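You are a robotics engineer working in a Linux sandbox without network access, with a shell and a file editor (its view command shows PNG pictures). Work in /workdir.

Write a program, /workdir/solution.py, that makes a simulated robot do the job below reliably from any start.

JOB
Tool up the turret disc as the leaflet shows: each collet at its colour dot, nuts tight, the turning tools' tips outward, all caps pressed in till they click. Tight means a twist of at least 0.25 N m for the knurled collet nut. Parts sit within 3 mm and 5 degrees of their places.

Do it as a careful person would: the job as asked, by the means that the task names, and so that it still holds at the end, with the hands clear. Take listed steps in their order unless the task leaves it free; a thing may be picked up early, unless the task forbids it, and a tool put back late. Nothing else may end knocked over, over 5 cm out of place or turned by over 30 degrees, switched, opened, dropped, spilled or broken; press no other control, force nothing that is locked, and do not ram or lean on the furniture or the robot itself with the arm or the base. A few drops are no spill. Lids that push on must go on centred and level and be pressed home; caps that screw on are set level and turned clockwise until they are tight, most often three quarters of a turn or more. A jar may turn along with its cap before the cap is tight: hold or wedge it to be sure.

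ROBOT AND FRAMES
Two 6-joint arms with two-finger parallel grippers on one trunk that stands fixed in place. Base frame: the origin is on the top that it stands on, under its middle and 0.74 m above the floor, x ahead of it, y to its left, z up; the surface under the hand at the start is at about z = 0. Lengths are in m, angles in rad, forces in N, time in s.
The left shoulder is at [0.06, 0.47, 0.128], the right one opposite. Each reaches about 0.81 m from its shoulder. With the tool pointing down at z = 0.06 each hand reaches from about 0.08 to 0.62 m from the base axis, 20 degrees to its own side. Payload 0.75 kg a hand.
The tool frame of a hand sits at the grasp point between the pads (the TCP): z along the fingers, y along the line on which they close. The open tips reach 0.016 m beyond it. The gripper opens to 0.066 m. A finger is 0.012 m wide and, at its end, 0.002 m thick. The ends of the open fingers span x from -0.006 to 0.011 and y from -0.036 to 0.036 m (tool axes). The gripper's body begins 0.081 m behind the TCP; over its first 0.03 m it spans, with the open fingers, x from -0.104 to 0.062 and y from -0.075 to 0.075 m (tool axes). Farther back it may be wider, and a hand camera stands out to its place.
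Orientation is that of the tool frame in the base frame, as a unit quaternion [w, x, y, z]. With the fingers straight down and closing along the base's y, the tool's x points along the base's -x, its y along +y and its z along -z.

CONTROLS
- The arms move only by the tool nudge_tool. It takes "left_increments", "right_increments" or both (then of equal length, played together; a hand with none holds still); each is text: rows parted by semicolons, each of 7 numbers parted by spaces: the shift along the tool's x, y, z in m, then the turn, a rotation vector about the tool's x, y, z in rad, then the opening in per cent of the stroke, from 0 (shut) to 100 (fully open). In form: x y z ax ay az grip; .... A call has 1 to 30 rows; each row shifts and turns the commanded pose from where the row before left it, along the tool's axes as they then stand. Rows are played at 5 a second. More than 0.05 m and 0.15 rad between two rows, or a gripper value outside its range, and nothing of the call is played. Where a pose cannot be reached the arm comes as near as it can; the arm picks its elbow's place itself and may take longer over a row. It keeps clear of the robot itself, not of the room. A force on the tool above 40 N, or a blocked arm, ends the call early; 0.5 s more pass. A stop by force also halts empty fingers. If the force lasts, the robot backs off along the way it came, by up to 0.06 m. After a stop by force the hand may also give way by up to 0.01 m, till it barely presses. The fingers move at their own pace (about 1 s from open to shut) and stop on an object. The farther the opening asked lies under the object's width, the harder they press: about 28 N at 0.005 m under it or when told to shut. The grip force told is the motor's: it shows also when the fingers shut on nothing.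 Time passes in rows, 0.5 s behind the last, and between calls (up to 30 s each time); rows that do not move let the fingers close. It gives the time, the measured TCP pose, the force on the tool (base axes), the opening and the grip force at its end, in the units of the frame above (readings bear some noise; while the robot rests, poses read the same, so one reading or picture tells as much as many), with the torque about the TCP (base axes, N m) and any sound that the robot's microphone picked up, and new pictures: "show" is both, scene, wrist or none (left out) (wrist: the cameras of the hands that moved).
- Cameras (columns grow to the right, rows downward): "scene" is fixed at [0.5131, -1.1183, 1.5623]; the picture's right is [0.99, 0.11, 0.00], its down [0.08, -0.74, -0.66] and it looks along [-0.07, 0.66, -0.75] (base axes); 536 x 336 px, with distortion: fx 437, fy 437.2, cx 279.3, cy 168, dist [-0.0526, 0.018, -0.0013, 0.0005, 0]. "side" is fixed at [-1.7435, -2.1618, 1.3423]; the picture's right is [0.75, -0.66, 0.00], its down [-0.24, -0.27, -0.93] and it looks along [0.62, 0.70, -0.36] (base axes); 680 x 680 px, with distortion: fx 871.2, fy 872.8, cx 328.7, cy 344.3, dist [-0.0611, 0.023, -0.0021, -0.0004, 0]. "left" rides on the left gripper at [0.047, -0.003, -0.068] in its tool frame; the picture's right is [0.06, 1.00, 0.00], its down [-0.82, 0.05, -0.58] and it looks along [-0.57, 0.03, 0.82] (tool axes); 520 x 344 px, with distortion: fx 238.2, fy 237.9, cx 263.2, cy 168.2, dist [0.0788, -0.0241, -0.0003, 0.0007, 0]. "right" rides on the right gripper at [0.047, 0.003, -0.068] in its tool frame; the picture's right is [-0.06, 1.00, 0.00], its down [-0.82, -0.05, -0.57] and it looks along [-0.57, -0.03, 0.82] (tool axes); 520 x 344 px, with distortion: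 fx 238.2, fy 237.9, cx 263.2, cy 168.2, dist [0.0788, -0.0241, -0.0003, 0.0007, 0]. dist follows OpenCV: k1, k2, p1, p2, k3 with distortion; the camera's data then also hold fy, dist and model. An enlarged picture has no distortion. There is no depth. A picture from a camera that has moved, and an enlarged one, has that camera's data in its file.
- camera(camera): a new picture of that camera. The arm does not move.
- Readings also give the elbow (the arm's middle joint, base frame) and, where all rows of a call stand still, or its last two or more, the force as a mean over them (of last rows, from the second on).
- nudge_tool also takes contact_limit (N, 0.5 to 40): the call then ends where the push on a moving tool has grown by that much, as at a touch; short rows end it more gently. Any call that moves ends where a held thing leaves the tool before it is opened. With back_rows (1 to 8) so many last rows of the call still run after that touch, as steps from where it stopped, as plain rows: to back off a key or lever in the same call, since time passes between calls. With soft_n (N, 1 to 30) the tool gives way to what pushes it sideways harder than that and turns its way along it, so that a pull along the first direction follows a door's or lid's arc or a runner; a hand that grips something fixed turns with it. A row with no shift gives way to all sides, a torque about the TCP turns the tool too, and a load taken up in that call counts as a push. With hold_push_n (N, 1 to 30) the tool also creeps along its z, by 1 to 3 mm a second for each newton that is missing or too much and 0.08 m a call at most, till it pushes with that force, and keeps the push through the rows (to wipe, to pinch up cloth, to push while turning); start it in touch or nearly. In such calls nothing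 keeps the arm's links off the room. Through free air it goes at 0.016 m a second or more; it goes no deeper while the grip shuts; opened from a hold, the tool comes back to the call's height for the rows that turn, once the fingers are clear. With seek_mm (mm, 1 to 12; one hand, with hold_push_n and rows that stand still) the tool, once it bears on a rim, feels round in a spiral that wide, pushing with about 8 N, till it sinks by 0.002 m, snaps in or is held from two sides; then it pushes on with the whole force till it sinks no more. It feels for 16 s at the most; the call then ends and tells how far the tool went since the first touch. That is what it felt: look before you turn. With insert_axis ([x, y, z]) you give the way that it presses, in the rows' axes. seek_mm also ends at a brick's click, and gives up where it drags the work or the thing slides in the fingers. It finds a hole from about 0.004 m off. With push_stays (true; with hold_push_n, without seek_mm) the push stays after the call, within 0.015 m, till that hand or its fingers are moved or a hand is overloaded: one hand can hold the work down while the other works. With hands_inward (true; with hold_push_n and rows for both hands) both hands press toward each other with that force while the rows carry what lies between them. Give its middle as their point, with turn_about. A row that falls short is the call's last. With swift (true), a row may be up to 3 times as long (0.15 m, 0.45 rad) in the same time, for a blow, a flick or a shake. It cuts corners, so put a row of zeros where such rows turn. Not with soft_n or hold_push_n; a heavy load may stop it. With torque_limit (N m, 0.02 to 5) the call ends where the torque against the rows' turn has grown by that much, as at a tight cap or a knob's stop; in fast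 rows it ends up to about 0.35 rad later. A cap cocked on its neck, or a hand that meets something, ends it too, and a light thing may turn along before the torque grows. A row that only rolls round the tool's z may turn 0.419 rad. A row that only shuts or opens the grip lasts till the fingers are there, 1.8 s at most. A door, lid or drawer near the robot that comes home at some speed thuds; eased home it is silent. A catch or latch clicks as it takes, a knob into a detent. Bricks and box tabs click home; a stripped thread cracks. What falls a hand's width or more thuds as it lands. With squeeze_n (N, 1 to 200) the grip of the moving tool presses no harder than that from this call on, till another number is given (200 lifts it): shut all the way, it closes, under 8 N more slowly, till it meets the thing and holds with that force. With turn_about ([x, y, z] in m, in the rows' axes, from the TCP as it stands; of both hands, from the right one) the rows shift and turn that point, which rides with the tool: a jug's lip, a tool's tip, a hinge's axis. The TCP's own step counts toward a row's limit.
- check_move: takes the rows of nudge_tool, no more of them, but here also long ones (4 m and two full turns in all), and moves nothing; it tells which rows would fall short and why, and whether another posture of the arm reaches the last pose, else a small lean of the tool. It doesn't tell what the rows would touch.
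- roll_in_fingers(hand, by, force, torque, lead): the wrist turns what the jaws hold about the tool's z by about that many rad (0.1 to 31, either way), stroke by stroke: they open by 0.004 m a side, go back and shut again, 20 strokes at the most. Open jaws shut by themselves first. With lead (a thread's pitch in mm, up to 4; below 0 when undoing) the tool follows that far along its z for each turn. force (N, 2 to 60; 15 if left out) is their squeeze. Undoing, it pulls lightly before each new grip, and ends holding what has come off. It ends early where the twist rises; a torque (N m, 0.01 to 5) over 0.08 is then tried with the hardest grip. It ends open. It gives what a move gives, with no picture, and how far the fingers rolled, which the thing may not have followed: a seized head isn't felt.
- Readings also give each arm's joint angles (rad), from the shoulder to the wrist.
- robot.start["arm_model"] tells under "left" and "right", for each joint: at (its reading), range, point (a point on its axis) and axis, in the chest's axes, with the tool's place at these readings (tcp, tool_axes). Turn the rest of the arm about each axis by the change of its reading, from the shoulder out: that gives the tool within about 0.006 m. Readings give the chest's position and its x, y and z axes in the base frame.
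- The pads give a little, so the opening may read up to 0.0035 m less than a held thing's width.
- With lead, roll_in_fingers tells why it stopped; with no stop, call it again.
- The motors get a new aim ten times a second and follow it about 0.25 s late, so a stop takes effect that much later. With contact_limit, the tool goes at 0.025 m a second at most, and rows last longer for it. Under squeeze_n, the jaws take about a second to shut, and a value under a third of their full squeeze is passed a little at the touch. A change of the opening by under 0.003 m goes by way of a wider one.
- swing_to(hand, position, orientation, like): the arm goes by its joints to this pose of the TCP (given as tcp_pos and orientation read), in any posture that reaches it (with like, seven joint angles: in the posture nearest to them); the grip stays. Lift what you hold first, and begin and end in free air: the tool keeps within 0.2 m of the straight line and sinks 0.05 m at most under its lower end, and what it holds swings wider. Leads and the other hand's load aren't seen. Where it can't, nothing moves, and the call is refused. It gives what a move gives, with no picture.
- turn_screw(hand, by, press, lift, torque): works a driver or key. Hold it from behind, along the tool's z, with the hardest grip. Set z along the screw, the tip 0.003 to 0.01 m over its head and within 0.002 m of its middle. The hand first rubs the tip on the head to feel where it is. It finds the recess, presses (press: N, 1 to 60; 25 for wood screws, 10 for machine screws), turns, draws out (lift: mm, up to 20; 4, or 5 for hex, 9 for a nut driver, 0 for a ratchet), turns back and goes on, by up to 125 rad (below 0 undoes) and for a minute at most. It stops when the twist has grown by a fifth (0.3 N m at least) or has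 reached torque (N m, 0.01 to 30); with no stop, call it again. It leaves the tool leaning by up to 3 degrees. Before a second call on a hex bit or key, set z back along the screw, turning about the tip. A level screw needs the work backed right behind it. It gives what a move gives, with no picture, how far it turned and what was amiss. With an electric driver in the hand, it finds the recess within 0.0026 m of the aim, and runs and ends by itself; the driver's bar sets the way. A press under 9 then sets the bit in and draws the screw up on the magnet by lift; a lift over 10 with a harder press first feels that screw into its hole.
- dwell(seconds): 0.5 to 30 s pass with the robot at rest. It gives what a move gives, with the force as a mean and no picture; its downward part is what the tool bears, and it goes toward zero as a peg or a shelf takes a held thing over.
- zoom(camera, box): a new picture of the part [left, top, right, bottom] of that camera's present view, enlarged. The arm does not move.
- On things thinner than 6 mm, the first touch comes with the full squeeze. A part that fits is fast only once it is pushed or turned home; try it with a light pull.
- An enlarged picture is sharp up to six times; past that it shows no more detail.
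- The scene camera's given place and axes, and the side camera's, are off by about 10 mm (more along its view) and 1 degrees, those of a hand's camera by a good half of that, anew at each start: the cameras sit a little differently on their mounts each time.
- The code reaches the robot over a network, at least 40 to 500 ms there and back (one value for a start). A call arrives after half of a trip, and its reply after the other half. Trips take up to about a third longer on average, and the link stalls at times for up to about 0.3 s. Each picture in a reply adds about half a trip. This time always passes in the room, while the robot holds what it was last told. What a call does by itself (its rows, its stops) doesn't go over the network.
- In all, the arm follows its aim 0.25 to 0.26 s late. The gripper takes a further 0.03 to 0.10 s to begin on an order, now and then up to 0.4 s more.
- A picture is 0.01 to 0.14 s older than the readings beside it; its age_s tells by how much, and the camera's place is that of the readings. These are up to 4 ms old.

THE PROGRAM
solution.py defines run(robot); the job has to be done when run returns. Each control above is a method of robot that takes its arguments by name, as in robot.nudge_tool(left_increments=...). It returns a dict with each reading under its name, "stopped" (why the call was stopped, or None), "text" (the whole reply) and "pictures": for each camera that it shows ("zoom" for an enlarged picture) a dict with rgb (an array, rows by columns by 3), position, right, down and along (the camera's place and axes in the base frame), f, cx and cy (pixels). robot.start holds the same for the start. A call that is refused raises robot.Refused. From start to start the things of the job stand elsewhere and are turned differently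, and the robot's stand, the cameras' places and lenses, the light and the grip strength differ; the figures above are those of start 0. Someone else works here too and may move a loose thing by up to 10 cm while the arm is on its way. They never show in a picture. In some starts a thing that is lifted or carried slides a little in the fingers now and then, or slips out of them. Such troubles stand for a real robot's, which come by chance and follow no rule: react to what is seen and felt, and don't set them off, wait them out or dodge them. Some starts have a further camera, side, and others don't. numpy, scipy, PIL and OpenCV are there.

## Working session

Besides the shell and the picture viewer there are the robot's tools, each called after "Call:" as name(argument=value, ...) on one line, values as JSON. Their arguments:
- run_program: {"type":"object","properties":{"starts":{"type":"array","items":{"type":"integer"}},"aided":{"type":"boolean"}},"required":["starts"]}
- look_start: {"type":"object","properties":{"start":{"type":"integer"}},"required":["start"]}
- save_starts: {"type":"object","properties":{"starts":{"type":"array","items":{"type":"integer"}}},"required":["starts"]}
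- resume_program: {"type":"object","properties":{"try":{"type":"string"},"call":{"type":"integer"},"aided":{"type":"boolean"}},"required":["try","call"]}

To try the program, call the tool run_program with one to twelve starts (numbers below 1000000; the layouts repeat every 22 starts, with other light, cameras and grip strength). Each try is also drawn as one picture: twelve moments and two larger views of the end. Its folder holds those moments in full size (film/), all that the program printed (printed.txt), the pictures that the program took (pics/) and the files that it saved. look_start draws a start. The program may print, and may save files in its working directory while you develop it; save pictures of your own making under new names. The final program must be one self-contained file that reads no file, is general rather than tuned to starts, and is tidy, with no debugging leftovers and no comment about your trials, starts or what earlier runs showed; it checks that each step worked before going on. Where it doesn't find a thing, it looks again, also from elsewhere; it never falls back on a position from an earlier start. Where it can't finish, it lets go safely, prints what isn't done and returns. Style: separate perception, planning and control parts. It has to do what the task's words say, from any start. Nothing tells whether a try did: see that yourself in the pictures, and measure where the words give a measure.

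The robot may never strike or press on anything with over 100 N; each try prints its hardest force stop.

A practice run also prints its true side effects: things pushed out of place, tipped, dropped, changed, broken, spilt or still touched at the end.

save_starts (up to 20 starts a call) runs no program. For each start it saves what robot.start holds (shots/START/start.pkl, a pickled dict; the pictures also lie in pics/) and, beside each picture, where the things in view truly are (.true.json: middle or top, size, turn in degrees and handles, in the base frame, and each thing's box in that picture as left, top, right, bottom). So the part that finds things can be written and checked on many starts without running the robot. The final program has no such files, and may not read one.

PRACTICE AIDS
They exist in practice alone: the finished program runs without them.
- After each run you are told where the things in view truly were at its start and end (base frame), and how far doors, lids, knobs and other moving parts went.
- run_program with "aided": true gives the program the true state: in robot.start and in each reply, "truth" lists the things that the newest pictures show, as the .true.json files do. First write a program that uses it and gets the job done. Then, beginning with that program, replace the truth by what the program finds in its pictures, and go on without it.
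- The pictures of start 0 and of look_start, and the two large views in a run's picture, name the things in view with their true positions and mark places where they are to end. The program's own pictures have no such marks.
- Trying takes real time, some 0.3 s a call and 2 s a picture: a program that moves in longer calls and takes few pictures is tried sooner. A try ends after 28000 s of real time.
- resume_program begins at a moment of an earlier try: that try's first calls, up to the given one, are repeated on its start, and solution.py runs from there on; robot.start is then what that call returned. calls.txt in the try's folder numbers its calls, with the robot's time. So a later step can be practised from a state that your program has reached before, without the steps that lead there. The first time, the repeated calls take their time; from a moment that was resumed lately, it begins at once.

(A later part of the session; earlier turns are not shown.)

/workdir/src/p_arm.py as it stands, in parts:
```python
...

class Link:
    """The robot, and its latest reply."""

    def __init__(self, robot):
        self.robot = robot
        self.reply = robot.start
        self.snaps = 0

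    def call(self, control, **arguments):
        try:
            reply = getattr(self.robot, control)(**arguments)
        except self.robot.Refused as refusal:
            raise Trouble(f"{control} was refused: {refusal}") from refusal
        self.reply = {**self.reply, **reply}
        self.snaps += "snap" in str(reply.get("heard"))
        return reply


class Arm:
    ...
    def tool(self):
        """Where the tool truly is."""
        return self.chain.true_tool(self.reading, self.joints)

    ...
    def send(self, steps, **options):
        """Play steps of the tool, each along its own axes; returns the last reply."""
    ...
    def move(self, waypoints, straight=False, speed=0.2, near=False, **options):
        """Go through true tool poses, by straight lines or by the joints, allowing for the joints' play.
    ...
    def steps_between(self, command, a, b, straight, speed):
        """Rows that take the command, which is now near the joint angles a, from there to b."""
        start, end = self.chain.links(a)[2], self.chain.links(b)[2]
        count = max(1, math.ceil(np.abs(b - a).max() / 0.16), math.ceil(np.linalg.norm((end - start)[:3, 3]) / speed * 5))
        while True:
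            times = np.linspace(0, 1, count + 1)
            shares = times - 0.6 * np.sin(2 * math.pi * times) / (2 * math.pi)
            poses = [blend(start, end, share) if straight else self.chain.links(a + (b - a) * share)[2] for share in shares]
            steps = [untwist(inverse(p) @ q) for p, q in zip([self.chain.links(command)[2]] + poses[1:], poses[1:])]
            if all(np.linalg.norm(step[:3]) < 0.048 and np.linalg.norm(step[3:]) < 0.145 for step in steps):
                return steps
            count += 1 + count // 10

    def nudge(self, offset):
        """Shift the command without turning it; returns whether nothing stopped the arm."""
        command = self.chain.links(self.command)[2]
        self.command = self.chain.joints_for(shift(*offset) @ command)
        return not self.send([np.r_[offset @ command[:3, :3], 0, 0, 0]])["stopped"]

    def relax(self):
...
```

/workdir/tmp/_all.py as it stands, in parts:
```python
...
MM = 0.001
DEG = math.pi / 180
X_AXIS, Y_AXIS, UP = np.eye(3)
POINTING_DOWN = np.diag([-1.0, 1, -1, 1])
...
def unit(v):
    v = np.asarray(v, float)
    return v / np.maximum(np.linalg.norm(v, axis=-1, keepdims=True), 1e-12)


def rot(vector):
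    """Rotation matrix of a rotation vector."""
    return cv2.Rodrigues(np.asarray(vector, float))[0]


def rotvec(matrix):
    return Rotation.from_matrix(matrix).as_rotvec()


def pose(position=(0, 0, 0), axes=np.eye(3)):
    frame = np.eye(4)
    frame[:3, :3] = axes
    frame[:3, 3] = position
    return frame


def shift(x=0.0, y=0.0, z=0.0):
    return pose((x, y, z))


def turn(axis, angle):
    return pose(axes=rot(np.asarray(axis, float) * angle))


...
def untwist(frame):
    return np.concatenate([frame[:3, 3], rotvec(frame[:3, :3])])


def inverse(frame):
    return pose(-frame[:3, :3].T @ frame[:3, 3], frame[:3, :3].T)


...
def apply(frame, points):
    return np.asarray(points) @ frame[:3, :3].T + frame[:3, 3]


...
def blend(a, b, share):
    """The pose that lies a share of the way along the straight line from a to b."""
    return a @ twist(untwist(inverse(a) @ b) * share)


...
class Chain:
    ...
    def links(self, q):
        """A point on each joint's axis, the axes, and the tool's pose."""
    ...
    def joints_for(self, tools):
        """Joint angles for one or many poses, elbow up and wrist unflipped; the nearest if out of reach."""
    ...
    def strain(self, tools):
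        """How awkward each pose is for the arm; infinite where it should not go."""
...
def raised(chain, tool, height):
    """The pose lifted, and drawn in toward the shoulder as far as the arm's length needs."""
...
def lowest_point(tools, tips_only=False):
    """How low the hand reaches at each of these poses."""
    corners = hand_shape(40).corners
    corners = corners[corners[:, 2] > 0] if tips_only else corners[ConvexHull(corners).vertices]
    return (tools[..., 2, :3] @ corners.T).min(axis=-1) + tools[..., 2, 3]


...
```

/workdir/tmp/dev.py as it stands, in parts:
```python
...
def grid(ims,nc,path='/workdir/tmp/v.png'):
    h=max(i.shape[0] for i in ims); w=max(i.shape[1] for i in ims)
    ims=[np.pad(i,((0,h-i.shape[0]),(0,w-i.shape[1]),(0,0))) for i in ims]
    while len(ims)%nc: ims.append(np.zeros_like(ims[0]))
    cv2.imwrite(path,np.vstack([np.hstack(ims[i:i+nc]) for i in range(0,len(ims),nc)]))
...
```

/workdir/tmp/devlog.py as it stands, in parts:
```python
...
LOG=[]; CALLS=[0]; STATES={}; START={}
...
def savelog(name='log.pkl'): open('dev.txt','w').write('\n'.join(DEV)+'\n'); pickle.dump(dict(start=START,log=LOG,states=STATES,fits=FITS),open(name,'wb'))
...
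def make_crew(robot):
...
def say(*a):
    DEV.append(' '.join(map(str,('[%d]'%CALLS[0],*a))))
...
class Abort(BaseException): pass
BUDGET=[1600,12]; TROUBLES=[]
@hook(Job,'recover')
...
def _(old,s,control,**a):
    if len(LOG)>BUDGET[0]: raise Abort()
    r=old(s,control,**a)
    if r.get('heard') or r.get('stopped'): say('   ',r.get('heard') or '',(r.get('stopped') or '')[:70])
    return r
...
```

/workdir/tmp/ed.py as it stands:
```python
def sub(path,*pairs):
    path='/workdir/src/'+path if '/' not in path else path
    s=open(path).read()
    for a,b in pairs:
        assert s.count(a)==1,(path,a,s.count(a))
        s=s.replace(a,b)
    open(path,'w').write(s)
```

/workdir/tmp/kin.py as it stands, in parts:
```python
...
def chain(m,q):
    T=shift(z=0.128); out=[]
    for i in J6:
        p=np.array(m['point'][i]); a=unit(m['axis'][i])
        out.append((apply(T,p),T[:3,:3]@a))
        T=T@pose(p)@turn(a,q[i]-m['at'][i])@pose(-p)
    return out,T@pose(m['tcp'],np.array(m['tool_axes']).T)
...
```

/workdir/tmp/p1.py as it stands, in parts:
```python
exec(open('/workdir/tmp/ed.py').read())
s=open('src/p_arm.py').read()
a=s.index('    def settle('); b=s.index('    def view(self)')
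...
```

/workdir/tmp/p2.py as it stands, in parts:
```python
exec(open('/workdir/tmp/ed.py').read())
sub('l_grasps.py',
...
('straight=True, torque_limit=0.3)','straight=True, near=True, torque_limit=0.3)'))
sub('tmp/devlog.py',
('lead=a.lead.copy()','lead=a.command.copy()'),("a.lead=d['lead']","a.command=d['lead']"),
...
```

```bash
cd /workdir && python - <<'E'
exec(open('tmp/ed.py').read())
sub('src/p_arm.py',
('''        start, end = self.chain.links(a)[2], self.chain.links(b)[2]
        count = max(1, math.ceil(np.abs(b - a).max() / 0.16), math.ceil(np.linalg.norm((end - start)[:3, 3]) / speed * 5))
        while True:
            times = np.linspace(0, 1, count + 1)
            shares = times - 0.6 * np.sin(2 * math.pi * times) / (2 * math.pi)
            poses = [blend(start, end, share) if straight else self.chain.links(a + (b - a) * share)[2] for share in shares]
            steps = [untwist(inverse(p) @ q) for p, q in zip([self.chain.links(command)[2]] + poses[1:], poses[1:])]
            if all(np.linalg.norm(step[:3]) < 0.048 and np.linalg.norm(step[3:]) < 0.145 for step in steps):
                return steps
            count += 1 + count // 10
''','''        start, end = self.chain.links(a)[2], self.chain.links(b)[2]
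        count = max(1, math.ceil(np.abs(b - a).max() / 0.16), math.ceil(np.linalg.norm((end - start)[:3, 3]) / speed * 5))
        times = np.linspace(0, 1, count + 1)[1:]
        shares = times - 0.6 * np.sin(2 * math.pi * times) / (2 * math.pi)
        poses = [blend(start, end, share) if straight else self.chain.links(a + (b - a) * share)[2] for share in shares]
        return rows_through([self.chain.links(command)[2]] + poses)
'''),
('''class Link:''','''def rows_through(poses):
    """Steps along the tool's own axes that lead through the poses, none of them too long for a row."""
    steps = []
    for a, b in zip(poses, poses[1:]):
        whole = untwist(inverse(a) @ b)
        count = math.ceil(max(np.linalg.norm(whole[:3]) / 0.048, np.linalg.norm(whole[3:]) / 0.145, 1))
        steps += [untwist(inverse(blend(a, b, k / count)) @ blend(a, b, (k + 1) / count)) for k in range(count)]
    return steps


class Link:'''),
('''math.ceil(np.abs(b - a).max() / 0.16)''','''math.ceil(turning / 0.089)'''),
('''        count = max(1, math.ceil(turning''','''        turning = max(0.55 * np.abs(b - a).max(), np.linalg.norm(rotvec(start[:3, :3].T @ end[:3, :3])))
        count = max(1, math.ceil(turning'''),
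('''    def nudge(self, offset):
        """Shift the command without turning it; returns whether nothing stopped the arm."""
        command = self.chain.links(self.command)[2]
        self.command = self.chain.joints_for(shift(*offset) @ command)
        return not self.send([np.r_[offset @ command[:3, :3], 0, 0, 0]])["stopped"]
''','''    def steer(self, motion):
        """Move the command by a motion given in the base frame; returns whether nothing stopped the arm."""
        command = self.chain.links(self.command)[2]
        self.command = self.chain.joints_for(motion @ command)
        return not self.send(rows_through([command, motion @ command]))["stopped"]

    def nudge(self, offset):
        return self.steer(shift(*offset))
'''))
sub('tmp/devlog.py',('''BUDGET=[1600,12]; TROUBLES=[]''','''BUDGET=[1900,12]; TROUBLES=[]; BEGUN=time.time()
import signal
def _alarm(*a): raise Abort('no call for long')
signal.signal(signal.SIGALRM,_alarm); signal.alarm(200)'''),
('''    if len(LOG)>BUDGET[0]: raise Abort()
''','''    if len(LOG)>BUDGET[0] or time.time()-BEGUN>2700: raise Abort()
    signal.alarm(200)
'''))
E
cat > tmp/e14.py <<'E'
def run(robot):
    crew,_=make_crew(robot); arm=crew.arms[0]; ch=arm.chain; rng=np.random.default_rng(1); OUT=[]
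    try:
      for trial in range(14):
        while True:
            az=rng.uniform(-1.0,0.2); r=rng.uniform(0.33,0.54); p=rng.choice([0,0,10,25,45])*DEG
            T=shift(ch.shoulder[0]+r*math.cos(az),ch.shoulder[1]+r*math.sin(az),0.18)@turn(UP,az+rng.uniform(-2,2))@turn(Y_AXIS,p)@POINTING_DOWN
            if ch.strain(T)<0.8 and ch.strain(shift(z=.05)@T)<1.5 and T[1,3]>0.08 and lowest_point(T)>0.15: break
        foot=apply(inverse(T),T[:3,3]-UP*0.03); off=shift(*rng.normal(size=2)*1.2*MM); far=raised(ch,shift(*rng.normal(size=2)*.025)@T,.055)
        for v in 'ABDE':
            arm.move([far,raised(ch,T,.053)]); arm.move([shift(z=.02)@T],straight=True,speed=.07); G=off@T; rows=[]
            rad=unit((T[:3,3]-ch.shoulder)*(1,1,0)); tan=np.cross(UP,rad)
            def note_():
                e=apply(arm.tool,foot)-apply(G,foot); rows.append((e@rad/MM,e@tan/MM,e[2]/MM,np.linalg.norm(rotvec(arm.tool[:3,:3]@G[:3,:3].T))/DEG)); return -e
            for k in range(16):
                e=note_(); short=-e[2]; across=e*(1,1,0)
                if short<-2.5*MM: break
                adv=4*MM
                if v=='A' and short>.5*MM: adv=np.clip(short-5*MM,.5*MM,5*MM) if np.linalg.norm(across)>.7*MM and k<12 else min(5*MM,short+.5*MM)
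                if v in 'AB': arm.nudge(across-UP*adv); continue
                part=across if v=='E' else rad*(across@rad)
                W=ch.links(arm.command)[0][3]; lever=apply(arm.reading,foot)-W
                w=np.cross(lever,part)/(lever@lever); rest=across-UP*adv-np.cross(w,lever)
                arm.steer(shift(*(W+rest))@pose(axes=rot(w))@shift(*-W))
            OUT.append((trial,v,rows)); say(trial,v,'p%d r%.2f'%(p/DEG,r),' '.join('%.1f,%.1f,%.0f'%x[:3] for x in rows),'tilt %.1f>%.1f'%(rows[0][3],rows[-1][3]))
    except (Exception,Abort): traceback.print_exc()
    savelog()
    for v in 'ABDE':
        rs=[np.array(r) for t,u,r in OUT if u==v]
        at=np.array([[np.interp(2,-r[:,2],r[:,k]) for k in (0,1,3)] for r in rs]); n=np.hypot(*at[:,:2].T)
        print(v,'calls',np.mean([len(r) for r in rs]),'rad',np.sqrt((at[:,0]**2).mean()).round(2),'tan',np.sqrt((at[:,1]**2).mean()).round(2),np.sort(n),'tilt',at[:,2].max().round(1))
E
tmp/mk.sh tmp/devlog.py tmp/e14.py
```

```text
2820 solution.py
```

Call:
run_program(starts=[134])

```text
start 134: the program ran to its end; ended at 481 s after 457 calls; force stops 0; side effects: none; picture: runs/034_start134/film.png
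truly, at the start (base frame, m): collet holder middle [0.551, 0.37, 0.037], turned -135.0 degrees; red collet middle [0.411, -0.119, 0.038], turned -72.0 degrees; gold spot drill middle [0.467, -0.078, 0.037], turned -72.0 degrees; collet holder middle [0.577, 0.532, 0.037], turned -146.0 degrees; yellow collet middle [0.434, -0.19, 0.038], turned -72.0 degrees; black twist drill middle [0.482, -0.124, 0.042], turned -72.0 degrees; collet holder middle [0.212, 0.186, 0.037], turned -2.0 degrees; green collet middle [0.457, -0.261, 0.038], turned -72.0 degrees; silver reamer middle [0.497, -0.17, 0.041], turned -72.0 degrees; turning holder middle [0.112, 0.249, 0.037], turned -118.0 degrees; black facing tool middle [0.503, -0.218, 0.039], turned -72.0 degrees; turning holder middle [0.247, 0.434, 0.023], turned -122.0 degrees; silver threading tool middle [0.519, -0.264, 0.039], turned -72.0 degrees; knurled collet nut middle [0.283, -0.006, 0.013], turned 79.0 degrees; knurled collet nut middle [0.223, -0.078, 0.013], turned 31.0 degrees; knurled collet nut middle [0.324, -0.26, 0.013], turned -10.0 degrees
truly, at the end (base frame, m): collet holder middle [0.551, 0.37, 0.037], turned -135.0 degrees; red collet middle [0.411, -0.119, 0.038], turned -72.0 degrees; gold spot drill middle [0.467, -0.078, 0.037], turned -72.0 degrees; collet holder middle [0.577, 0.532, 0.037], turned -146.0 degrees; yellow collet middle [0.434, -0.19, 0.038], turned -72.0 degrees; black twist drill middle [0.482, -0.124, 0.042], turned -72.0 degrees; collet holder middle [0.212, 0.186, 0.037], turned -2.0 degrees; green collet middle [0.457, -0.261, 0.038], turned -72.0 degrees; silver reamer middle [0.497, -0.17, 0.041], turned -72.0 degrees; turning holder middle [0.112, 0.249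, 0.037], turned -118.0 degrees; black facing tool middle [0.503, -0.218, 0.039], turned -72.0 degrees; turning holder middle [0.247, 0.434, 0.023], turned -122.0 degrees; silver threading tool middle [0.519, -0.264, 0.039], turned -72.0 degrees; knurled collet nut middle [0.283, -0.006, 0.013], turned 79.0 degrees; knurled collet nut middle [0.223, -0.078, 0.013], turned 31.0 degrees; knurled collet nut middle [0.324, -0.26, 0.013], turned -10.0 degrees
A calls 6.928571428571429 rad 0.33 tan 0.49 [0.1 0.2 0.4 0.4 0.4 0.5 0.5 0.6 0.7 0.7 0.7 0.8 0.8 0.9] tilt 1.4
B calls 7.214285714285714 rad 0.41 tan 0.4 [0.1 0.3 0.4 0.4 0.5 0.5 0.6 0.6 0.6 0.6 0.7 0.7 0.8 0.8] tilt 0.8
D calls 7.285714285714286 rad 0.47 tan 0.58 [0.1 0.3 0.3 0.4 0.5 0.5 0.7 0.8 0.8 0.8 0.8 1.1 1.1 1.2] tilt 1.2
E calls 7.142857142857143 rad 0.27 tan 0.37 [0.2 0.2 0.2 0.2 0.3 0.4 0.4 0.4 0.4 0.4 0.6 0.6 0.8 0.8] tilt 1.3
```

```bash
cd /workdir; grep " [BE] " runs/034_start134/dev.txt | cut -c1-170
```

```text
[17] 0 B p0 r0.42 -0.7,-0.7,18 -0.1,-0.8,17 0.5,-1.0,14 -0.1,-1.0,8 -0.8,-0.5,4 0.1,-0.5,2 0.4,0.5,-0 0.2,0.6,-4 tilt 0.2>0.7
[36] 0 E p0 r0.42 -2.2,-1.8,18 0.1,-1.0,16 0.9,-1.1,14 -0.5,0.3,7 0.1,0.4,6 -0.3,0.2,2 0.6,0.3,-0 -0.0,0.3,-4 tilt 0.1>1.1
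[53] 1 B p10 r0.40 -0.7,-0.2,19 0.0,0.9,17 0.1,0.9,13 0.4,0.8,10 -0.5,0.7,5 0.0,0.7,2 -0.5,-0.7,-2 0.4,-0.7,-5 tilt 0.3>0.7
[70] 1 E p10 r0.40 -1.3,1.9,18 -1.0,-0.3,15 0.0,-0.4,9 0.4,-0.4,7 0.3,-0.4,2 0.3,0.1,2 -0.2,0.1,-1 -0.2,0.2,-5 tilt 0.5>0.7
[85] 2 B p45 r0.39 1.2,-1.6,20 0.8,-1.0,15 -0.1,-0.6,11 0.2,0.0,7 -0.2,0.1,4 0.4,-0.1,-0 0.5,0.4,-5 tilt 0.2>0.2
[101] 2 E p45 r0.39 0.8,-1.6,17 0.9,-1.8,14 -0.7,-0.6,10 -0.5,-0.2,7 -0.2,0.0,2 0.2,0.4,-1 0.2,0.2,-5 tilt 0.4>0.7
[116] 3 B p0 r0.34 -1.6,1.3,17 0.3,1.5,15 0.7,1.3,11 0.1,-0.6,7 -0.0,-0.7,3 0.5,-0.5,-2 -0.1,-0.3,-6 tilt 0.4>0.3
[132] 3 E p0 r0.34 -1.8,1.6,19 0.5,1.8,14 0.3,-0.3,12 -0.1,1.4,7 -0.5,1.1,4 0.1,-0.6,-0 0.9,-0.8,-5 tilt 0.3>1.3
[150] 4 B p45 r0.44 -1.5,-1.4,22 0.1,-1.0,20 0.2,0.5,16 -0.6,0.6,12 0.4,0.3,8 0.4,0.2,4 0.1,0.1,-0 0.2,0.5,-4 tilt 0.4>0.7
[168] 4 E p45 r0.44 -2.0,0.0,20 0.3,-0.8,16 -0.0,-0.9,13 -0.3,-0.6,11 0.6,-0.1,6 0.6,0.2,4 -0.6,0.6,1 -0.5,0.5,-3 tilt 0.3>1.3
[183] 5 B p25 r0.37 -0.8,0.1,20 -0.3,-0.0,16 0.6,-0.0,12 -0.8,0.6,7 -0.1,0.1,3 1.0,-0.3,-0 -0.2,-0.1,-5 tilt 0.5>0.2
[199] 5 E p25 r0.37 -0.7,-0.0,20 -0.3,-0.5,16 0.2,-0.3,13 -0.3,0.7,8 -0.1,-0.2,5 0.4,-0.1,0 0.5,-0.5,-4 tilt 0.2>0.3
[214] 6 B p25 r0.39 -0.9,-0.3,18 0.1,-0.5,17 0.6,-0.6,12 -0.1,-0.1,7 0.0,0.1,4 0.2,0.3,1 -0.9,0.3,-3 tilt 0.5>0.2
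[230] 6 E p25 r0.39 -0.5,-0.3,18 -0.1,-0.3,16 -0.0,-0.2,12 0.6,-0.4,8 0.2,-0.4,4 -0.2,0.2,-0 0.6,0.2,-4 tilt 0.2>0.4
[247] 7 B p10 r0.47 0.3,0.7,14 1.0,-0.2,11 -0.9,-0.3,7 0.2,-0.2,5 -0.6,-0.4,-0 -0.2,-0.3,-3 tilt 0.6>0.6
[261] 7 E p10 r0.47 0.4,-1.1,15 0.4,0.2,13 0.3,0.1,8 -0.0,0.3,4 0.3,0.2,0 -0.1,0.2,-3 tilt 0.8>0.8
[277] 8 B p45 r0.37 -0.7,-0.4,19 0.0,-0.3,15 0.7,-0.2,11 -0.2,0.1,7 0.4,-0.3,3 -0.2,0.8,-1 -0.3,0.6,-5 tilt 0.2>0.3
[293] 8 E p45 r0.37 -1.5,-0.4,19 0.3,-1.0,15 0.6,-0.7,12 0.3,0.0,8 -0.5,0.4,4 0.5,0.1,-1 -0.2,0.3,-4 tilt 0.3>0.2
[309] 9 B p10 r0.39 1.1,0.0,20 0.2,0.3,15 0.7,0.2,12 0.4,0.3,8 -0.4,0.4,4 0.5,-0.1,0 -0.2,0.1,-4 tilt 0.1>0.1
[326] 9 E p10 r0.39 1.5,-0.2,19 0.3,-0.3,14 0.9,-0.2,10 0.1,-0.1,6 0.0,-0.1,2 0.4,-0.4,-1 -0.2,0.6,-6 tilt 0.1>1.0
[344] 10 B p45 r0.40 1.7,-1.4,23 0.6,-1.0,18 0.3,-0.7,13 -0.8,-0.3,8 0.6,0.2,7 0.7,-0.3,4 -0.8,0.4,-1 -0.0,0.3,-4 tilt 0.4>0.6
[362] 10 E p45 r0.40 -0.5,-0.2,20 -0.3,-0.3,15 0.3,-0.4,12 0.1,-0.6,10 0.3,-0.5,6 0.5,-0.2,3 -0.1,-0.6,-1 -0.2,0.1,-5 tilt 0.3>0.4
[378] 11 B p0 r0.41 -0.4,-0.2,18 -0.1,-0.3,15 0.2,-0.3,11 -0.4,-0.3,7 0.2,-0.3,4 0.1,-0.2,1 0.6,0.0,-3 tilt 0.4>0.4
[394] 11 E p0 r0.41 -1.3,-1.3,19 -0.6,-1.3,13 0.1,0.7,9 -0.1,0.6,5 -0.1,-0.5,3 0.3,-0.3,-0 -0.2,-0.4,-4 tilt 0.4>0.5
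[411] 12 B p10 r0.42 -2.9,3.7,16 -1.3,0.4,16 0.7,-0.4,14 0.1,-0.5,10 0.2,-0.4,6 -0.1,-0.3,3 0.2,-0.4,-1 0.4,-0.6,-5 tilt 0.7>0.5
[425] 12 E p10 r0.42 -2.6,3.8,16 0.1,-0.1,13 0.6,-0.2,10 -0.6,-0.3,5 -0.5,-0.5,2 0.0,-0.6,-3 tilt 0.6>0.9
[440] 13 B p0 r0.45 0.1,-0.0,15 -0.3,0.1,9 0.2,-0.0,7 0.3,0.1,3 -0.6,0.1,-2 -0.4,0.2,-5 tilt 0.7>0.7
[457] 13 E p0 r0.45 0.4,0.4,18 0.3,-0.0,13 0.2,-0.3,10 -0.3,-0.1,4 -0.2,-0.4,2 0.1,-0.1,-2 0.3,0.6,-6 tilt 0.7>0.6
```

```bash
cd /workdir && cat > tmp/t48.py <<'E'
exec(open('/workdir/tmp/rv.py').read())
ims=[]
for d,n in (('033_start134',826),('033_start134',832),('033_start136',757),('033_start136',763)):
    im=cv2.imread('runs/%s/n%04d_done.png'%(d,n)); ims.append((np.clip((im/255.)**.6,0,1)*255).astype(np.uint8))
for d,n in (('033_start134',809),('033_start136',737)):
    im=cv2.imread('runs/%s/n%04d_held.png'%(d,n)); ims.append((np.clip((im/255.)**.6,0,1)*255).astype(np.uint8))
grid(ims,3)
E
python tmp/t48.py; cat src/e_fitting.py; sed -n 95,194p src/c_view.py
```

```text
class Fit:
    """A pose found from pictures: how well the edges bear it out, and how well it is pinned down."""

    def __init__(self, frame, support, seen, information):
        self.frame = frame
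        self.support = support           # share of the visible edges that were found
        self.seen = seen                 # how many edge points were in view
        self.information = information   # on a twist in the body's own frame


def fit_pose(shape, frame, views, reaches, spread, axes=np.eye(3), others=(), prior=None):
    """Refine a pose so that the shape's edges lie on those of the pictures.

    reaches gives each round's search distance in metres. spread is how far the pose may
    be from the prior, as three shifts of its middle and three turns along the given axes.
    """
    prior = frame if prior is None else prior
    to_hinge = adjoint(inverse(pose(shape.middle, prior[:3, :3].T @ axes)))
    stiffness = to_hinge.T @ np.diag(1 / np.square(spread)) @ to_hinge
    sights = [(view, inverse(view.frame)) for view in views]
    for reach in reaches:
        matches, seen = [], 0.0
        for view, into in sights:
            local = into @ frame
            pixels = max(2.0, reach * view.focal[0] / max(apply(local, shape.middle)[2], 0.03))
            *match, weights = match_edges(view, shape, local, pixels, [(s, into @ f) for s, f in others])
            matches.append((view, into, pixels, *match))
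            seen += weights.sum()
        for _ in range(2):
            information, pull, found = np.zeros((6, 6)), np.zeros(6), 0.0
            for view, into, pixels, points, normals, targets, weights in matches:
                local = into @ frame
                spots = apply(local, points)
                misses = ((view.project(spots) - targets) * normals).sum(1)
                slopes = np.column_stack([normals, -(normals * spots[:, :2]).sum(1) / spots[:, 2]])
                slopes = (slopes * view.focal[0] / spots[:, 2:]) @ local[:3, :3]
                slopes = np.hstack([slopes, np.cross(points, slopes)])
                trust = weights / (1 + (misses / (0.45 * pixels)) ** 2) ** 2
                noise = max(1.5, 0.6 * pixels) ** 2
                information += slopes.T @ (slopes * trust[:, None]) / noise
                pull += slopes.T @ (trust * misses) / noise
                found += trust.sum()
            pull += stiffness @ untwist(inverse(prior) @ frame)
            frame = frame @ twist(-np.linalg.solve(information + stiffness, pull))
    return Fit(frame, found / max(seen, 1e-6), seen, information)

    def silhouette(self, solid, frame, floor):
        """Corner pixels of the area that a solid covers above a level, or None if it is out of sight."""
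        spots = apply(frame, solid.skin)
        spots = apply(inverse(self.frame), spots[spots[:, 2] > floor])
        spots = spots[np.abs(spots[:, :2]).max(axis=1) < 3 * spots[:, 2]]
        return cv2.convexHull(np.rint(self.project(spots)).astype(np.int32)) if len(spots) > 2 else None

    def paint(self, bodies, floor=-np.inf):
        """A picture of the colour numbers that these (shape, pose) would show; 0 where there is none."""
        canvas = np.zeros((self.height, self.width), np.uint8)
        for shape, frame in bodies:
            eye = apply(inverse(frame), self.frame[:3, 3])
            for solid in sorted(shape.solids, key=lambda s: -(s.normals @ eye - s.offsets).max()):
                corners = self.silhouette(solid, frame, floor)
                if corners is not None:
                    cv2.fillConvexPoly(canvas, corners, COLOURS.index(solid.colour))
        return canvas

    def table_colour(self):
        hue, saturation, value = cv2.split(cv2.cvtColor(self.rgb, cv2.COLOR_RGB2HSV))
        return self.rgb[(abs(hue - 90.0) < 12) & (saturation > 60) & (value > 50) & ~self.blocked]

    @cached_property
    def colours(self):
        """For each colour's name, the pixels that may be of that colour."""
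        rgb = cv2.GaussianBlur(self.rgb, (0, 0), 0.7) * self.gains
        hsv = cv2.cvtColor(np.clip(rgb, 0, 255).astype(np.uint8), cv2.COLOR_RGB2HSV)
        hue, saturation, value = cv2.split(hsv)
        table = (hue > 80) & (hue < 99) & (saturation > 62) & (value > 38)
        pale = saturation < 62
        yellow = (hue > 16) & (hue < 36) & (saturation > 110) & (value > 45)
        return {"table": table, "yellow": yellow, "gold": yellow,
                "red": ((hue < 6) | (hue > 172)) & (saturation > 110) & (value > 60),
                "orange": (hue >= 6) & (hue <= 16) & (saturation > 140) & (value > 80),
                "green": (hue > 54) & (hue < 78) & (saturation > 95) & (value > 45),
                "blue": (hue > 101) & (hue < 125) & (saturation > 105) & (value > 55),
                "black": ~table & (value < 92) & ((saturation < 105) | (value < 45)),
                "white": pale & (value > 125), "grey": pale & (value > 55), "steel": pale & (value > 55)}


class HandView(View):
    """A hand camera's picture, placed by the arm's calibration, with the fingers masked out."""

    def __init__(self, picture, chain, reply):
        super().__init__(picture)
        self.chain = chain
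        self.read_frame = self.frame
        self.joints = chain.read_joints(reply)
        self.gap = reply[chain.side + "_finger_gap"]
        self.relocate()

    def relocate(self):
        self.frame = self.chain.true_camera(self.read_frame, self.joints)
        self.gains = self.chain.camera_gains
        fingers = self.paint([(finger_shape(round(self.gap / MM, 1)), self.frame @ inverse(self.chain.true_mount()))])
        margin = int(self.focal[0] / (110 if self.chain.calibrated else 22))
        self.blocked = cv2.dilate(fingers, np.ones((2 * margin + 1, 2 * margin + 1))) > 0
        self.__dict__.pop("colours", None)


def outline_in(view, shape, in_camera, others=()):
    """The shape's visible edge points with their pixels, picture normals and weights.

    others lists (shape, pose in the camera) of things that may stand in the way.
    """
    points, tangents, weights = shape.seen_from(inverse(in_camera)[:3, 3])
    spots = apply(in_camera, points)
    pixels = view.project(spots)
    steps = view.project(apply(in_camera, points + tangents * 1e-4)) - pixels
    keep = view.shows(pixels) & (spots[:, 2] > 0.01)
    middle = apply(in_camera, shape.middle)
    for other, frame in others:
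        centre = apply(frame, other.middle)
        nearest = middle * np.clip(centre @ middle / (middle @ middle), 0, 1)
        if np.linalg.norm(centre - nearest) < other.radius + shape.radius:
            back = inverse(frame)
            keep[keep] = ~other.hides(apply(back, spots[keep]), back[:3, 3])
    return points[keep], pixels[keep], unit(steps[keep, ::-1] * (1, -1)), weights[keep]


def match_edges(view, shape, in_camera, reach, others=()):
    """For each visible edge point, the picture's best edge within reach pixels.

    Returns the points, their normals, the matched pixels, the matches' weights
    and the points' own weights.
    """
    points, pixels, normals, weights = outline_in(view, shape, in_camera, others)
    if not len(points):
        return points, normals, pixels, weights, weights
    reach = max(2, int(round(reach)))
    strength = view.edge_profiles(pixels, normals, reach + 1)
    left, middle, right = strength[:, :-2], strength[:, 1:-1], strength[:, 2:]
    offsets = np.arange(-reach, reach + 1)
    quality = np.clip((middle - view.grain) / (middle + view.grain), 0, 1) * ((middle >= left) & (middle > right))
    best = np.argmax(quality * np.exp(-0.5 * (offsets / (0.7 * reach)) ** 2), axis=1)
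    pick = np.arange(len(points)), best
    fine = 0.5 * (left - right)[pick] / np.minimum((left - 2 * middle + right)[pick], -1e-6)
    found = pixels + normals * (offsets[best] + np.clip(fine, -0.5, 0.5))[:, None]
    return points, normals, found, weights * quality[pick] * view.shows(found), weights
```

View /workdir/tmp/v.png

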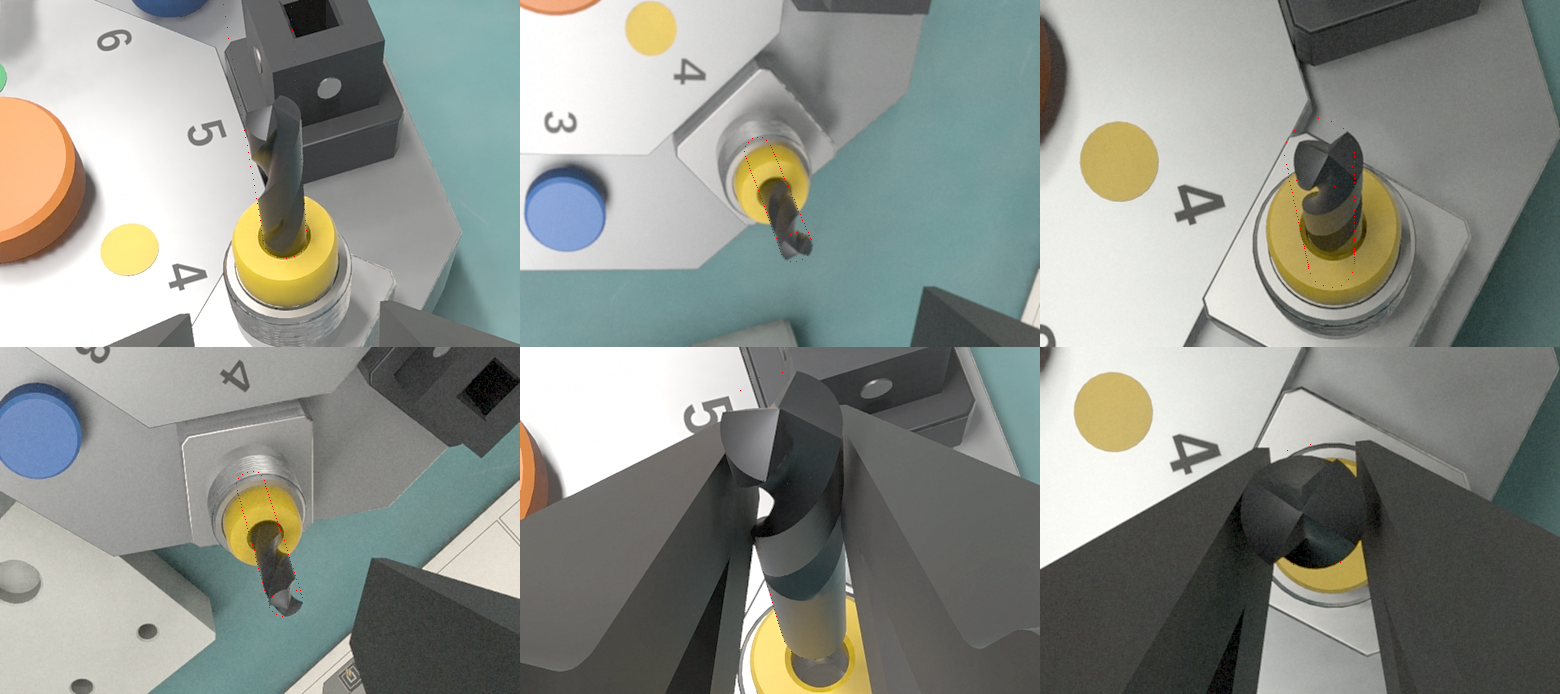

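```bash
cd /workdir && wc -l src/*.py && ls tmp runs | head -120 && cat tmp/mk.sh
```

```text
   278 src/a_geometry.py
   113 src/b_kinematics.py
   194 src/c_view.py
   239 src/d_catalogue.py
    45 src/e_fitting.py
    55 src/f_calibration.py
    79 src/g_world.py
   191 src/h_search.py
    53 src/i_survey.py
    49 src/j_tracking.py
   101 src/k_clearance.py
   217 src/l_grasps.py
    71 src/m_lookout.py
   190 src/n_routes.py
    26 src/o_strokes.py
   243 src/p_arm.py
   138 src/q_scout.py
   102 src/r_handling.py
   154 src/s_fitter.py
    92 src/t_job.py
  2630 total
runs:
002_start0
003_start0
004_start0
005_start0
006_start0
007_start0
008_start0
009_start0
009_start22
009_start44
010_start44
011_start44
012_start110
012_start111
012_start112
012_start113
012_start114
012_start115
012_start116
012_start117
012_start118
012_start119
013_start120
013_start121
013_start122
013_start123
013_start124
013_start125
013_start126
013_start127
013_start128
013_start129
014_start0
014_start1
015_start130
015_start131
015_start132
015_start133
016_start112
016_start114
016_start117
016_start123
016_start125
016_start127
017_start0
018_start0
018_start1
019_start111
019_start112
020_start111
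020_start112
021_start111
022_start111
023_start134
023_start135
023_start136
024_start134
025_start134
025_start135
025_start136
026_start134
027_start134
028_start134
029_start134
029_start135
029_start136
030_start134
031_start134
031_start136
032_start134
033_start134
033_start136
034_start134

tmp:
_all.py
allv.pkl
allv2.pkl
base.py
cal0.pkl
cal44.py
dev.py
devlog.py
discfit.py
discfit2.py
e1.py
e10.py
e11.py
e12.py
e13.py
e14.py
e2.py
e3.py
e4.py
e5.py
e6.py
e7.py
e8.py
e9.py
ed.py
err44.pkl
hand.pkl
jm.py
jm2.py
jm3.py
jm4.py
jm5.py
kin.py
lay.py
lg.py
lib.py
m0.png
m1.png
mk.sh
mo.py
mock.py
mont.py
o1.txt
o2.txt
#!/bin/bash
# usage: mk.sh [extra.py]  -> solution.py = src/*.py (+ extra)
cd /workdir; python - "$@" <<'P'
import glob,sys
parts=[open(f).read().strip('\n') for f in sorted(glob.glob('src/*.py'))+sys.argv[1:]]
open('solution.py','w').write('\n\n\n'.join(parts)+'\n')
P
python -m py_compile solution.py && wc -l solution.py
```

```bash
cd /workdir && cat src/s_fitter.py src/t_job.py
```

```text
# =============================================================================
# Control: seating the parts
# =============================================================================

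class Fitter:
    """Does one step's work at the disc."""

    # Where each attempt aims, in millimetres off the seat as it is seen: along the fingers' width, and their stroke.
    PROBES = [(0.3, 0), (0.3, 0), (0.3, 0), (1.5, 0), (-1.1, 0), (0.3, 1.3), (0.3, -1.3), (2.6, 0), (-2.3, 0)]
    GENTLE = 8
    CAP_PUSH = 28
    FLUSH = 2.5
    SEEN = 0.3

    def __init__(self, crew, scout, handler, step):
        self.crew, self.world, self.scout, self.handler, self.step = crew, crew.world, scout, handler, step
        self.disc = self.world.all_of(DISC)[0]
        self.place = self.disc.frame @ step.place

    def fitted(self, kind):
        """The thing of a kind that is already fitted at this step's station, or None."""
        return next((thing for thing in self.world.all_of(kind)
                     if thing.fitted and np.linalg.norm((thing.frame - self.place)[:2, 3]) < 0.01), None)

    def sight_seat(self, arm):
        """The small motion from where the seat is held to be to where this hand sees it."""
        error = sight_fixed(self.world, arm.view(), self.disc, self.disc.frame).frame @ inverse(self.disc.frame)
        if self.step.seat is not DISC:
            seat = self.fitted(self.step.seat)
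            view = arm.zoom(apply(seat.frame, seat.shape.corners[seat.shape.corners[:, 2] > 0.02]), 4)
            fit = sight_fixed(self.world, view, seat, error @ seat.frame)
            if fit.support > self.SEEN:
                error = fit.frame @ inverse(seat.frame)
        return error

    def above(self, arm, target, height):
        """The tool's pose with the held part that many millimetres over the target."""
        return shift(z=height * MM) @ target @ inverse(arm.grip)

    def insert(self, hold):
        """Put the held part in its seat, unless it has moved so in the fingers that its way must be planned anew."""
        arm, step = self.crew.arm_for(hold), self.step
        thing, planned, clear = arm.held, arm.grip, step.entry + step.over + HOVER
        self.place = shift(z=(self.place - hold.frame)[2, 3]) @ hold.frame
        self.crew.go(arm, self.above(arm, self.place, clear))
        snaps = self.crew.link.snaps
        for probe in self.PROBES:
            self.handler.check_grip(arm)
            if np.abs(apply(arm.grip, thing.shape.corners) - apply(planned, thing.shape.corners)).max() > 7 * MM:
                return
            if self.lower(arm, probe) or self.crew.link.snaps > snaps:
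                break
            arm.relax()
            arm.glide(self.above(arm, self.place, clear - 4), UP, step=0.016, give=0.02)
        else:
            raise Trouble(f"the {thing.kind.name} does not go in")
        if step.kind in CAPS:
            self.press(arm, snaps)
        arm.relax()
        thing.frame = self.place
        self.handler.let_go(arm, hold.opening)
        if step.kind in CAPS:
            self.snap_in(arm, thing, snaps)
        elif self.inspect(arm, thing, step.proud) > step.proud + self.FLUSH:
            raise Trouble(f"the {thing.kind.name} has not gone all the way in")
        thing.frame, thing.fitted = self.place, True

    def lower(self, arm, probe):
        """Let the held part down into its seat, aiming off by the probe; whether it went in."""
        step, foot, across = self.step, arm.grip[:3, 3], arm.tool[:3, 1]
        target = shift(*(probe[0] * np.cross(across, UP) + probe[1] * across) * MM) @ self.sight_seat(arm) @ self.place
        arm.move([self.above(arm, target, step.entry + step.over + 15)], straight=True, speed=0.07)
        if step.over:
            arm.glide(self.above(arm, target, step.entry + step.over + 2), -UP, foot, 6 * MM, within=1.2 * MM)
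            if not arm.glide(self.above(arm, target, step.entry + 12), -UP, foot, 8 * MM):
                return False
        arm.glide(self.above(arm, target, step.entry + 2), -UP, foot, 5 * MM, within=0.7 * MM)
        return np.linalg.norm((arm.held.frame - target)[:2, 3]) < 1.6 * MM and self.sink(arm, target)

    def sink(self, arm, target):
        """Go down till the held part is home, resists, or is pushed aside; whether it is well inside its seat."""
        step, limit = self.step, np.clip(arm.force[2], 0, 8) + self.GENTLE
        for count in range(16):
            offset = (arm.held.frame - target)[:3, 3] / MM
            height, astray = offset[2], np.linalg.norm(offset[:2]) > 3
            if height < step.proud + 1 or astray or arm.force[2] > limit or arm.push[2] < -6 * MM:
                break
            stride = min(4 if height > step.entry - 4 else 8, height - step.proud + 1)
            if not arm.nudge(-np.r_[offset[:2] * (count == 0), stride] * MM):
                return False
        return not astray and height < (step.entry - 2.5 if step.kind in CAPS else 0.6 * step.entry)

    def press(self, arm, snaps):
        """Push straight down, harder and harder, until there is a click."""
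        for _ in range(9):
            if self.crew.link.snaps > snaps or arm.force[2] > self.CAP_PUSH or not arm.nudge(-UP * 5 * MM):
                break

    def snap_in(self, arm, thing, snaps):
        """Press on a cap with shut fingers until it has clicked."""
        for _ in range(3):
            if self.crew.link.snaps > snaps:
                return
            self.inspect(arm, thing, self.step.proud)
            axes = arm.tool[:3, :3]
            tips = finger_shape(0).corners @ axes.T
            lowest = tips[tips[:, 2] < tips[:, 2].min() + 2 * MM].mean(axis=0)
            tool = pose(apply(thing.frame, (0, 0, thing.shape.bounds[1, 2])) - lowest, axes)
            arm.set_opening(0)
            arm.move([shift(z=0.02) @ tool], straight=True, speed=0.1)
            arm.glide(tool, -UP, step=6 * MM, within=MM)
            self.press(arm, snaps)
            arm.glide(shift(z=0.03) @ tool, UP, step=0.016, give=0.02)
            arm.opening = arm.STROKE
            arm.move([tool @ shift(z=-BACK_OFF)], straight=True, speed=0.1)
        if self.crew.link.snaps == snaps:
            raise Trouble(f"the {thing.kind.name} does not click in")

    def inspect(self, arm, thing, expected):
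        """Look that the part stands on its seat's axis; returns how many millimetres it is above its place."""
        top = shift(z=self.step.entry * MM * 0.5) @ self.place
        view = arm.zoom(np.vstack([apply(frame, thing.shape.corners * (1.3, 1.3, 1)) for frame in (self.place, top)]), 4)
        heights = [expected, *np.arange(0, self.step.entry + 3, 4)]
        fit, height = sight_seated(self.world, [view], thing, self.place, heights)
        if fit.support < self.SEEN or not -2.5 < height < self.step.proud + self.FLUSH:
            views = self.scout.close_ups([apply(self.place, thing.shape.middle)], 0.045, thing)
            fit, height = sight_seated(self.world, views, thing, self.place, heights)
        if fit.support < self.SEEN or height < -3.5:
            thing.fitted = False
            raise Trouble(f"the {thing.kind.name} is not in its seat", thing.middle)
        thing.frame = fit.frame
        return height

    def tighten(self, nut):
        """Screw a nut down, stroke by stroke, until it resists."""
        chain, tools = plan_stroke([arm.chain for arm in self.crew.arms], Obstacles(self.world.bodies(nut)), self.place)
        if chain is None:
            raise Trouble("no hand gets at the nut")
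        arm = next(arm for arm in self.crew.arms if arm.chain is chain)
        arm.opening = NUT_OPENING
        self.crew.go(arm, tools[0] @ shift(z=-BACK_OFF))
        height = self.inspect(arm, nut, self.step.proud)
        stops = tools[np.linspace(0, len(tools) - 1, len(tools) // 6 + 2).astype(int)]
        sweep = (len(tools) - 1) * STROKE_STEP
        arm.glide(shift(z=height * MM) @ tools[0], tools[0][:3, 2], PAD[:3, 3], within=1.2 * MM)
        for _ in range(math.ceil(32 / sweep)):
            arm.set_opening(0)
            height = max(0.0, height - NUT_LEAD * sweep / (2 * math.pi))
            reply = arm.move(list(shift(z=(height - 2) * MM) @ stops[1:]), straight=True, near=True, torque_limit=0.3)
            if reply["stopped"]:
                return arm, tools
            arm.set_opening(NUT_OPENING)
            arm.move(list(shift(z=height * MM) @ stops[-2::-1]), straight=True)
        raise Trouble("the nut does not come tight")
# =============================================================================
# The job
# =============================================================================

class Job:
    ATTEMPTS = 16

    def __init__(self, crew):
        self.crew, self.world = crew, crew.world
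        self.chains = [arm.chain for arm in crew.arms]
        self.scout, self.handler = Scout(crew), Handler(crew)
        self.holds = []   # what the hands are trying just now

    def router(self, step, thing):
        return Router(self.world, self.chains, step, thing, self.world.all_of(DISC)[0].frame @ step.place)

    def loose(self, kind):
        return [thing for thing in self.world.all_of(kind) if not thing.fitted]

    def fetch(self, step):
        """Pick up the part that can best be brought to the step's seat."""
        if not self.loose(step.kind):
            self.scout.hunt([step.kind] * (len(self.world.all_of(step.kind)) + 1), 4)
        routers = [self.router(step, thing) for thing in self.loose(step.kind)]
        if not routers:
            raise GiveUp(f"no {step.kind.name} was found")
        route, router = min(((router.direct(router.picks), router) for router in routers), key=lambda pair: pair[0].cost)
        for other in routers:
            better = other.indirect(other.picks, route)
            if better is not route:
                route, router = better, other
        if route.cost == np.inf:
            route, router = min(((router.aside(router.picks), router) for router in routers), key=lambda pair: pair[0].cost)
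        if route.cost == np.inf:
            raise Trouble(f"no hand can get at the {step.kind.name}", router.thing.middle)
        self.holds = [route.start]
        self.handler.pick(router.thing, route.start)

    def carry_on(self, fitter, arm):
        """Take the held part one leg further."""
        router = self.router(fitter.step, arm.held)
        sources = [InHand(arm.chain, arm.held.kind, arm.grasp._replace(frame=inverse(arm.grip)))]
        route = router.indirect(sources, router.direct(sources))
        if route.cost == np.inf:
            route = router.aside(sources)
        if route.cost == np.inf:
            route = router.anyhow(*sources)
        self.holds = [hold for hold in (route.end, route.taker) if hold.chain]
        if route.way == "seat":
            fitter.insert(route.end)
        elif route.way == "table":
            self.handler.set_down(route.end)
        elif route.way == "air":
            self.handler.hand_over(route.end, route.taker)
        else:
            raise Trouble(f"there is no way on for the {arm.held.kind.name}")

    def advance(self, step):
        """Do the next piece of a step's work; returns whether the step is done."""
        fitter = Fitter(self.crew, self.scout, self.handler, step)
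        thing, arm = fitter.fitted(step.kind), next((arm for arm in self.crew.arms if arm.held), None)
        self.holds = []
        if thing and step.kind is NUT:
            fitter.tighten(thing)
        elif arm:
            self.carry_on(fitter, arm)
        elif not thing:
            self.fetch(step)
        return thing is not None

    def recover(self, trouble):
        """Draw the hands clear, and look again where things may have changed."""
        self.world.setbacks += [hold.tool for hold in self.holds]
        self.holds = []
        for arm in sorted(self.crew.arms, key=lambda arm: arm.held is not None):
            self.handler.draw_clear(arm)
        if trouble.spot is not None:
            self.scout.look_again(trouble.spot)

    def do(self, step):
        self.world.setbacks, pending = [], None
        for _ in range(self.ATTEMPTS):
            try:
                if pending:
                    self.recover(pending)
                pending = None
                if self.advance(step):
                    return
            except Trouble as trouble:
                print(f"{step}: {trouble}")
                pending = trouble
        raise GiveUp(f"{step} could not be fitted")
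```

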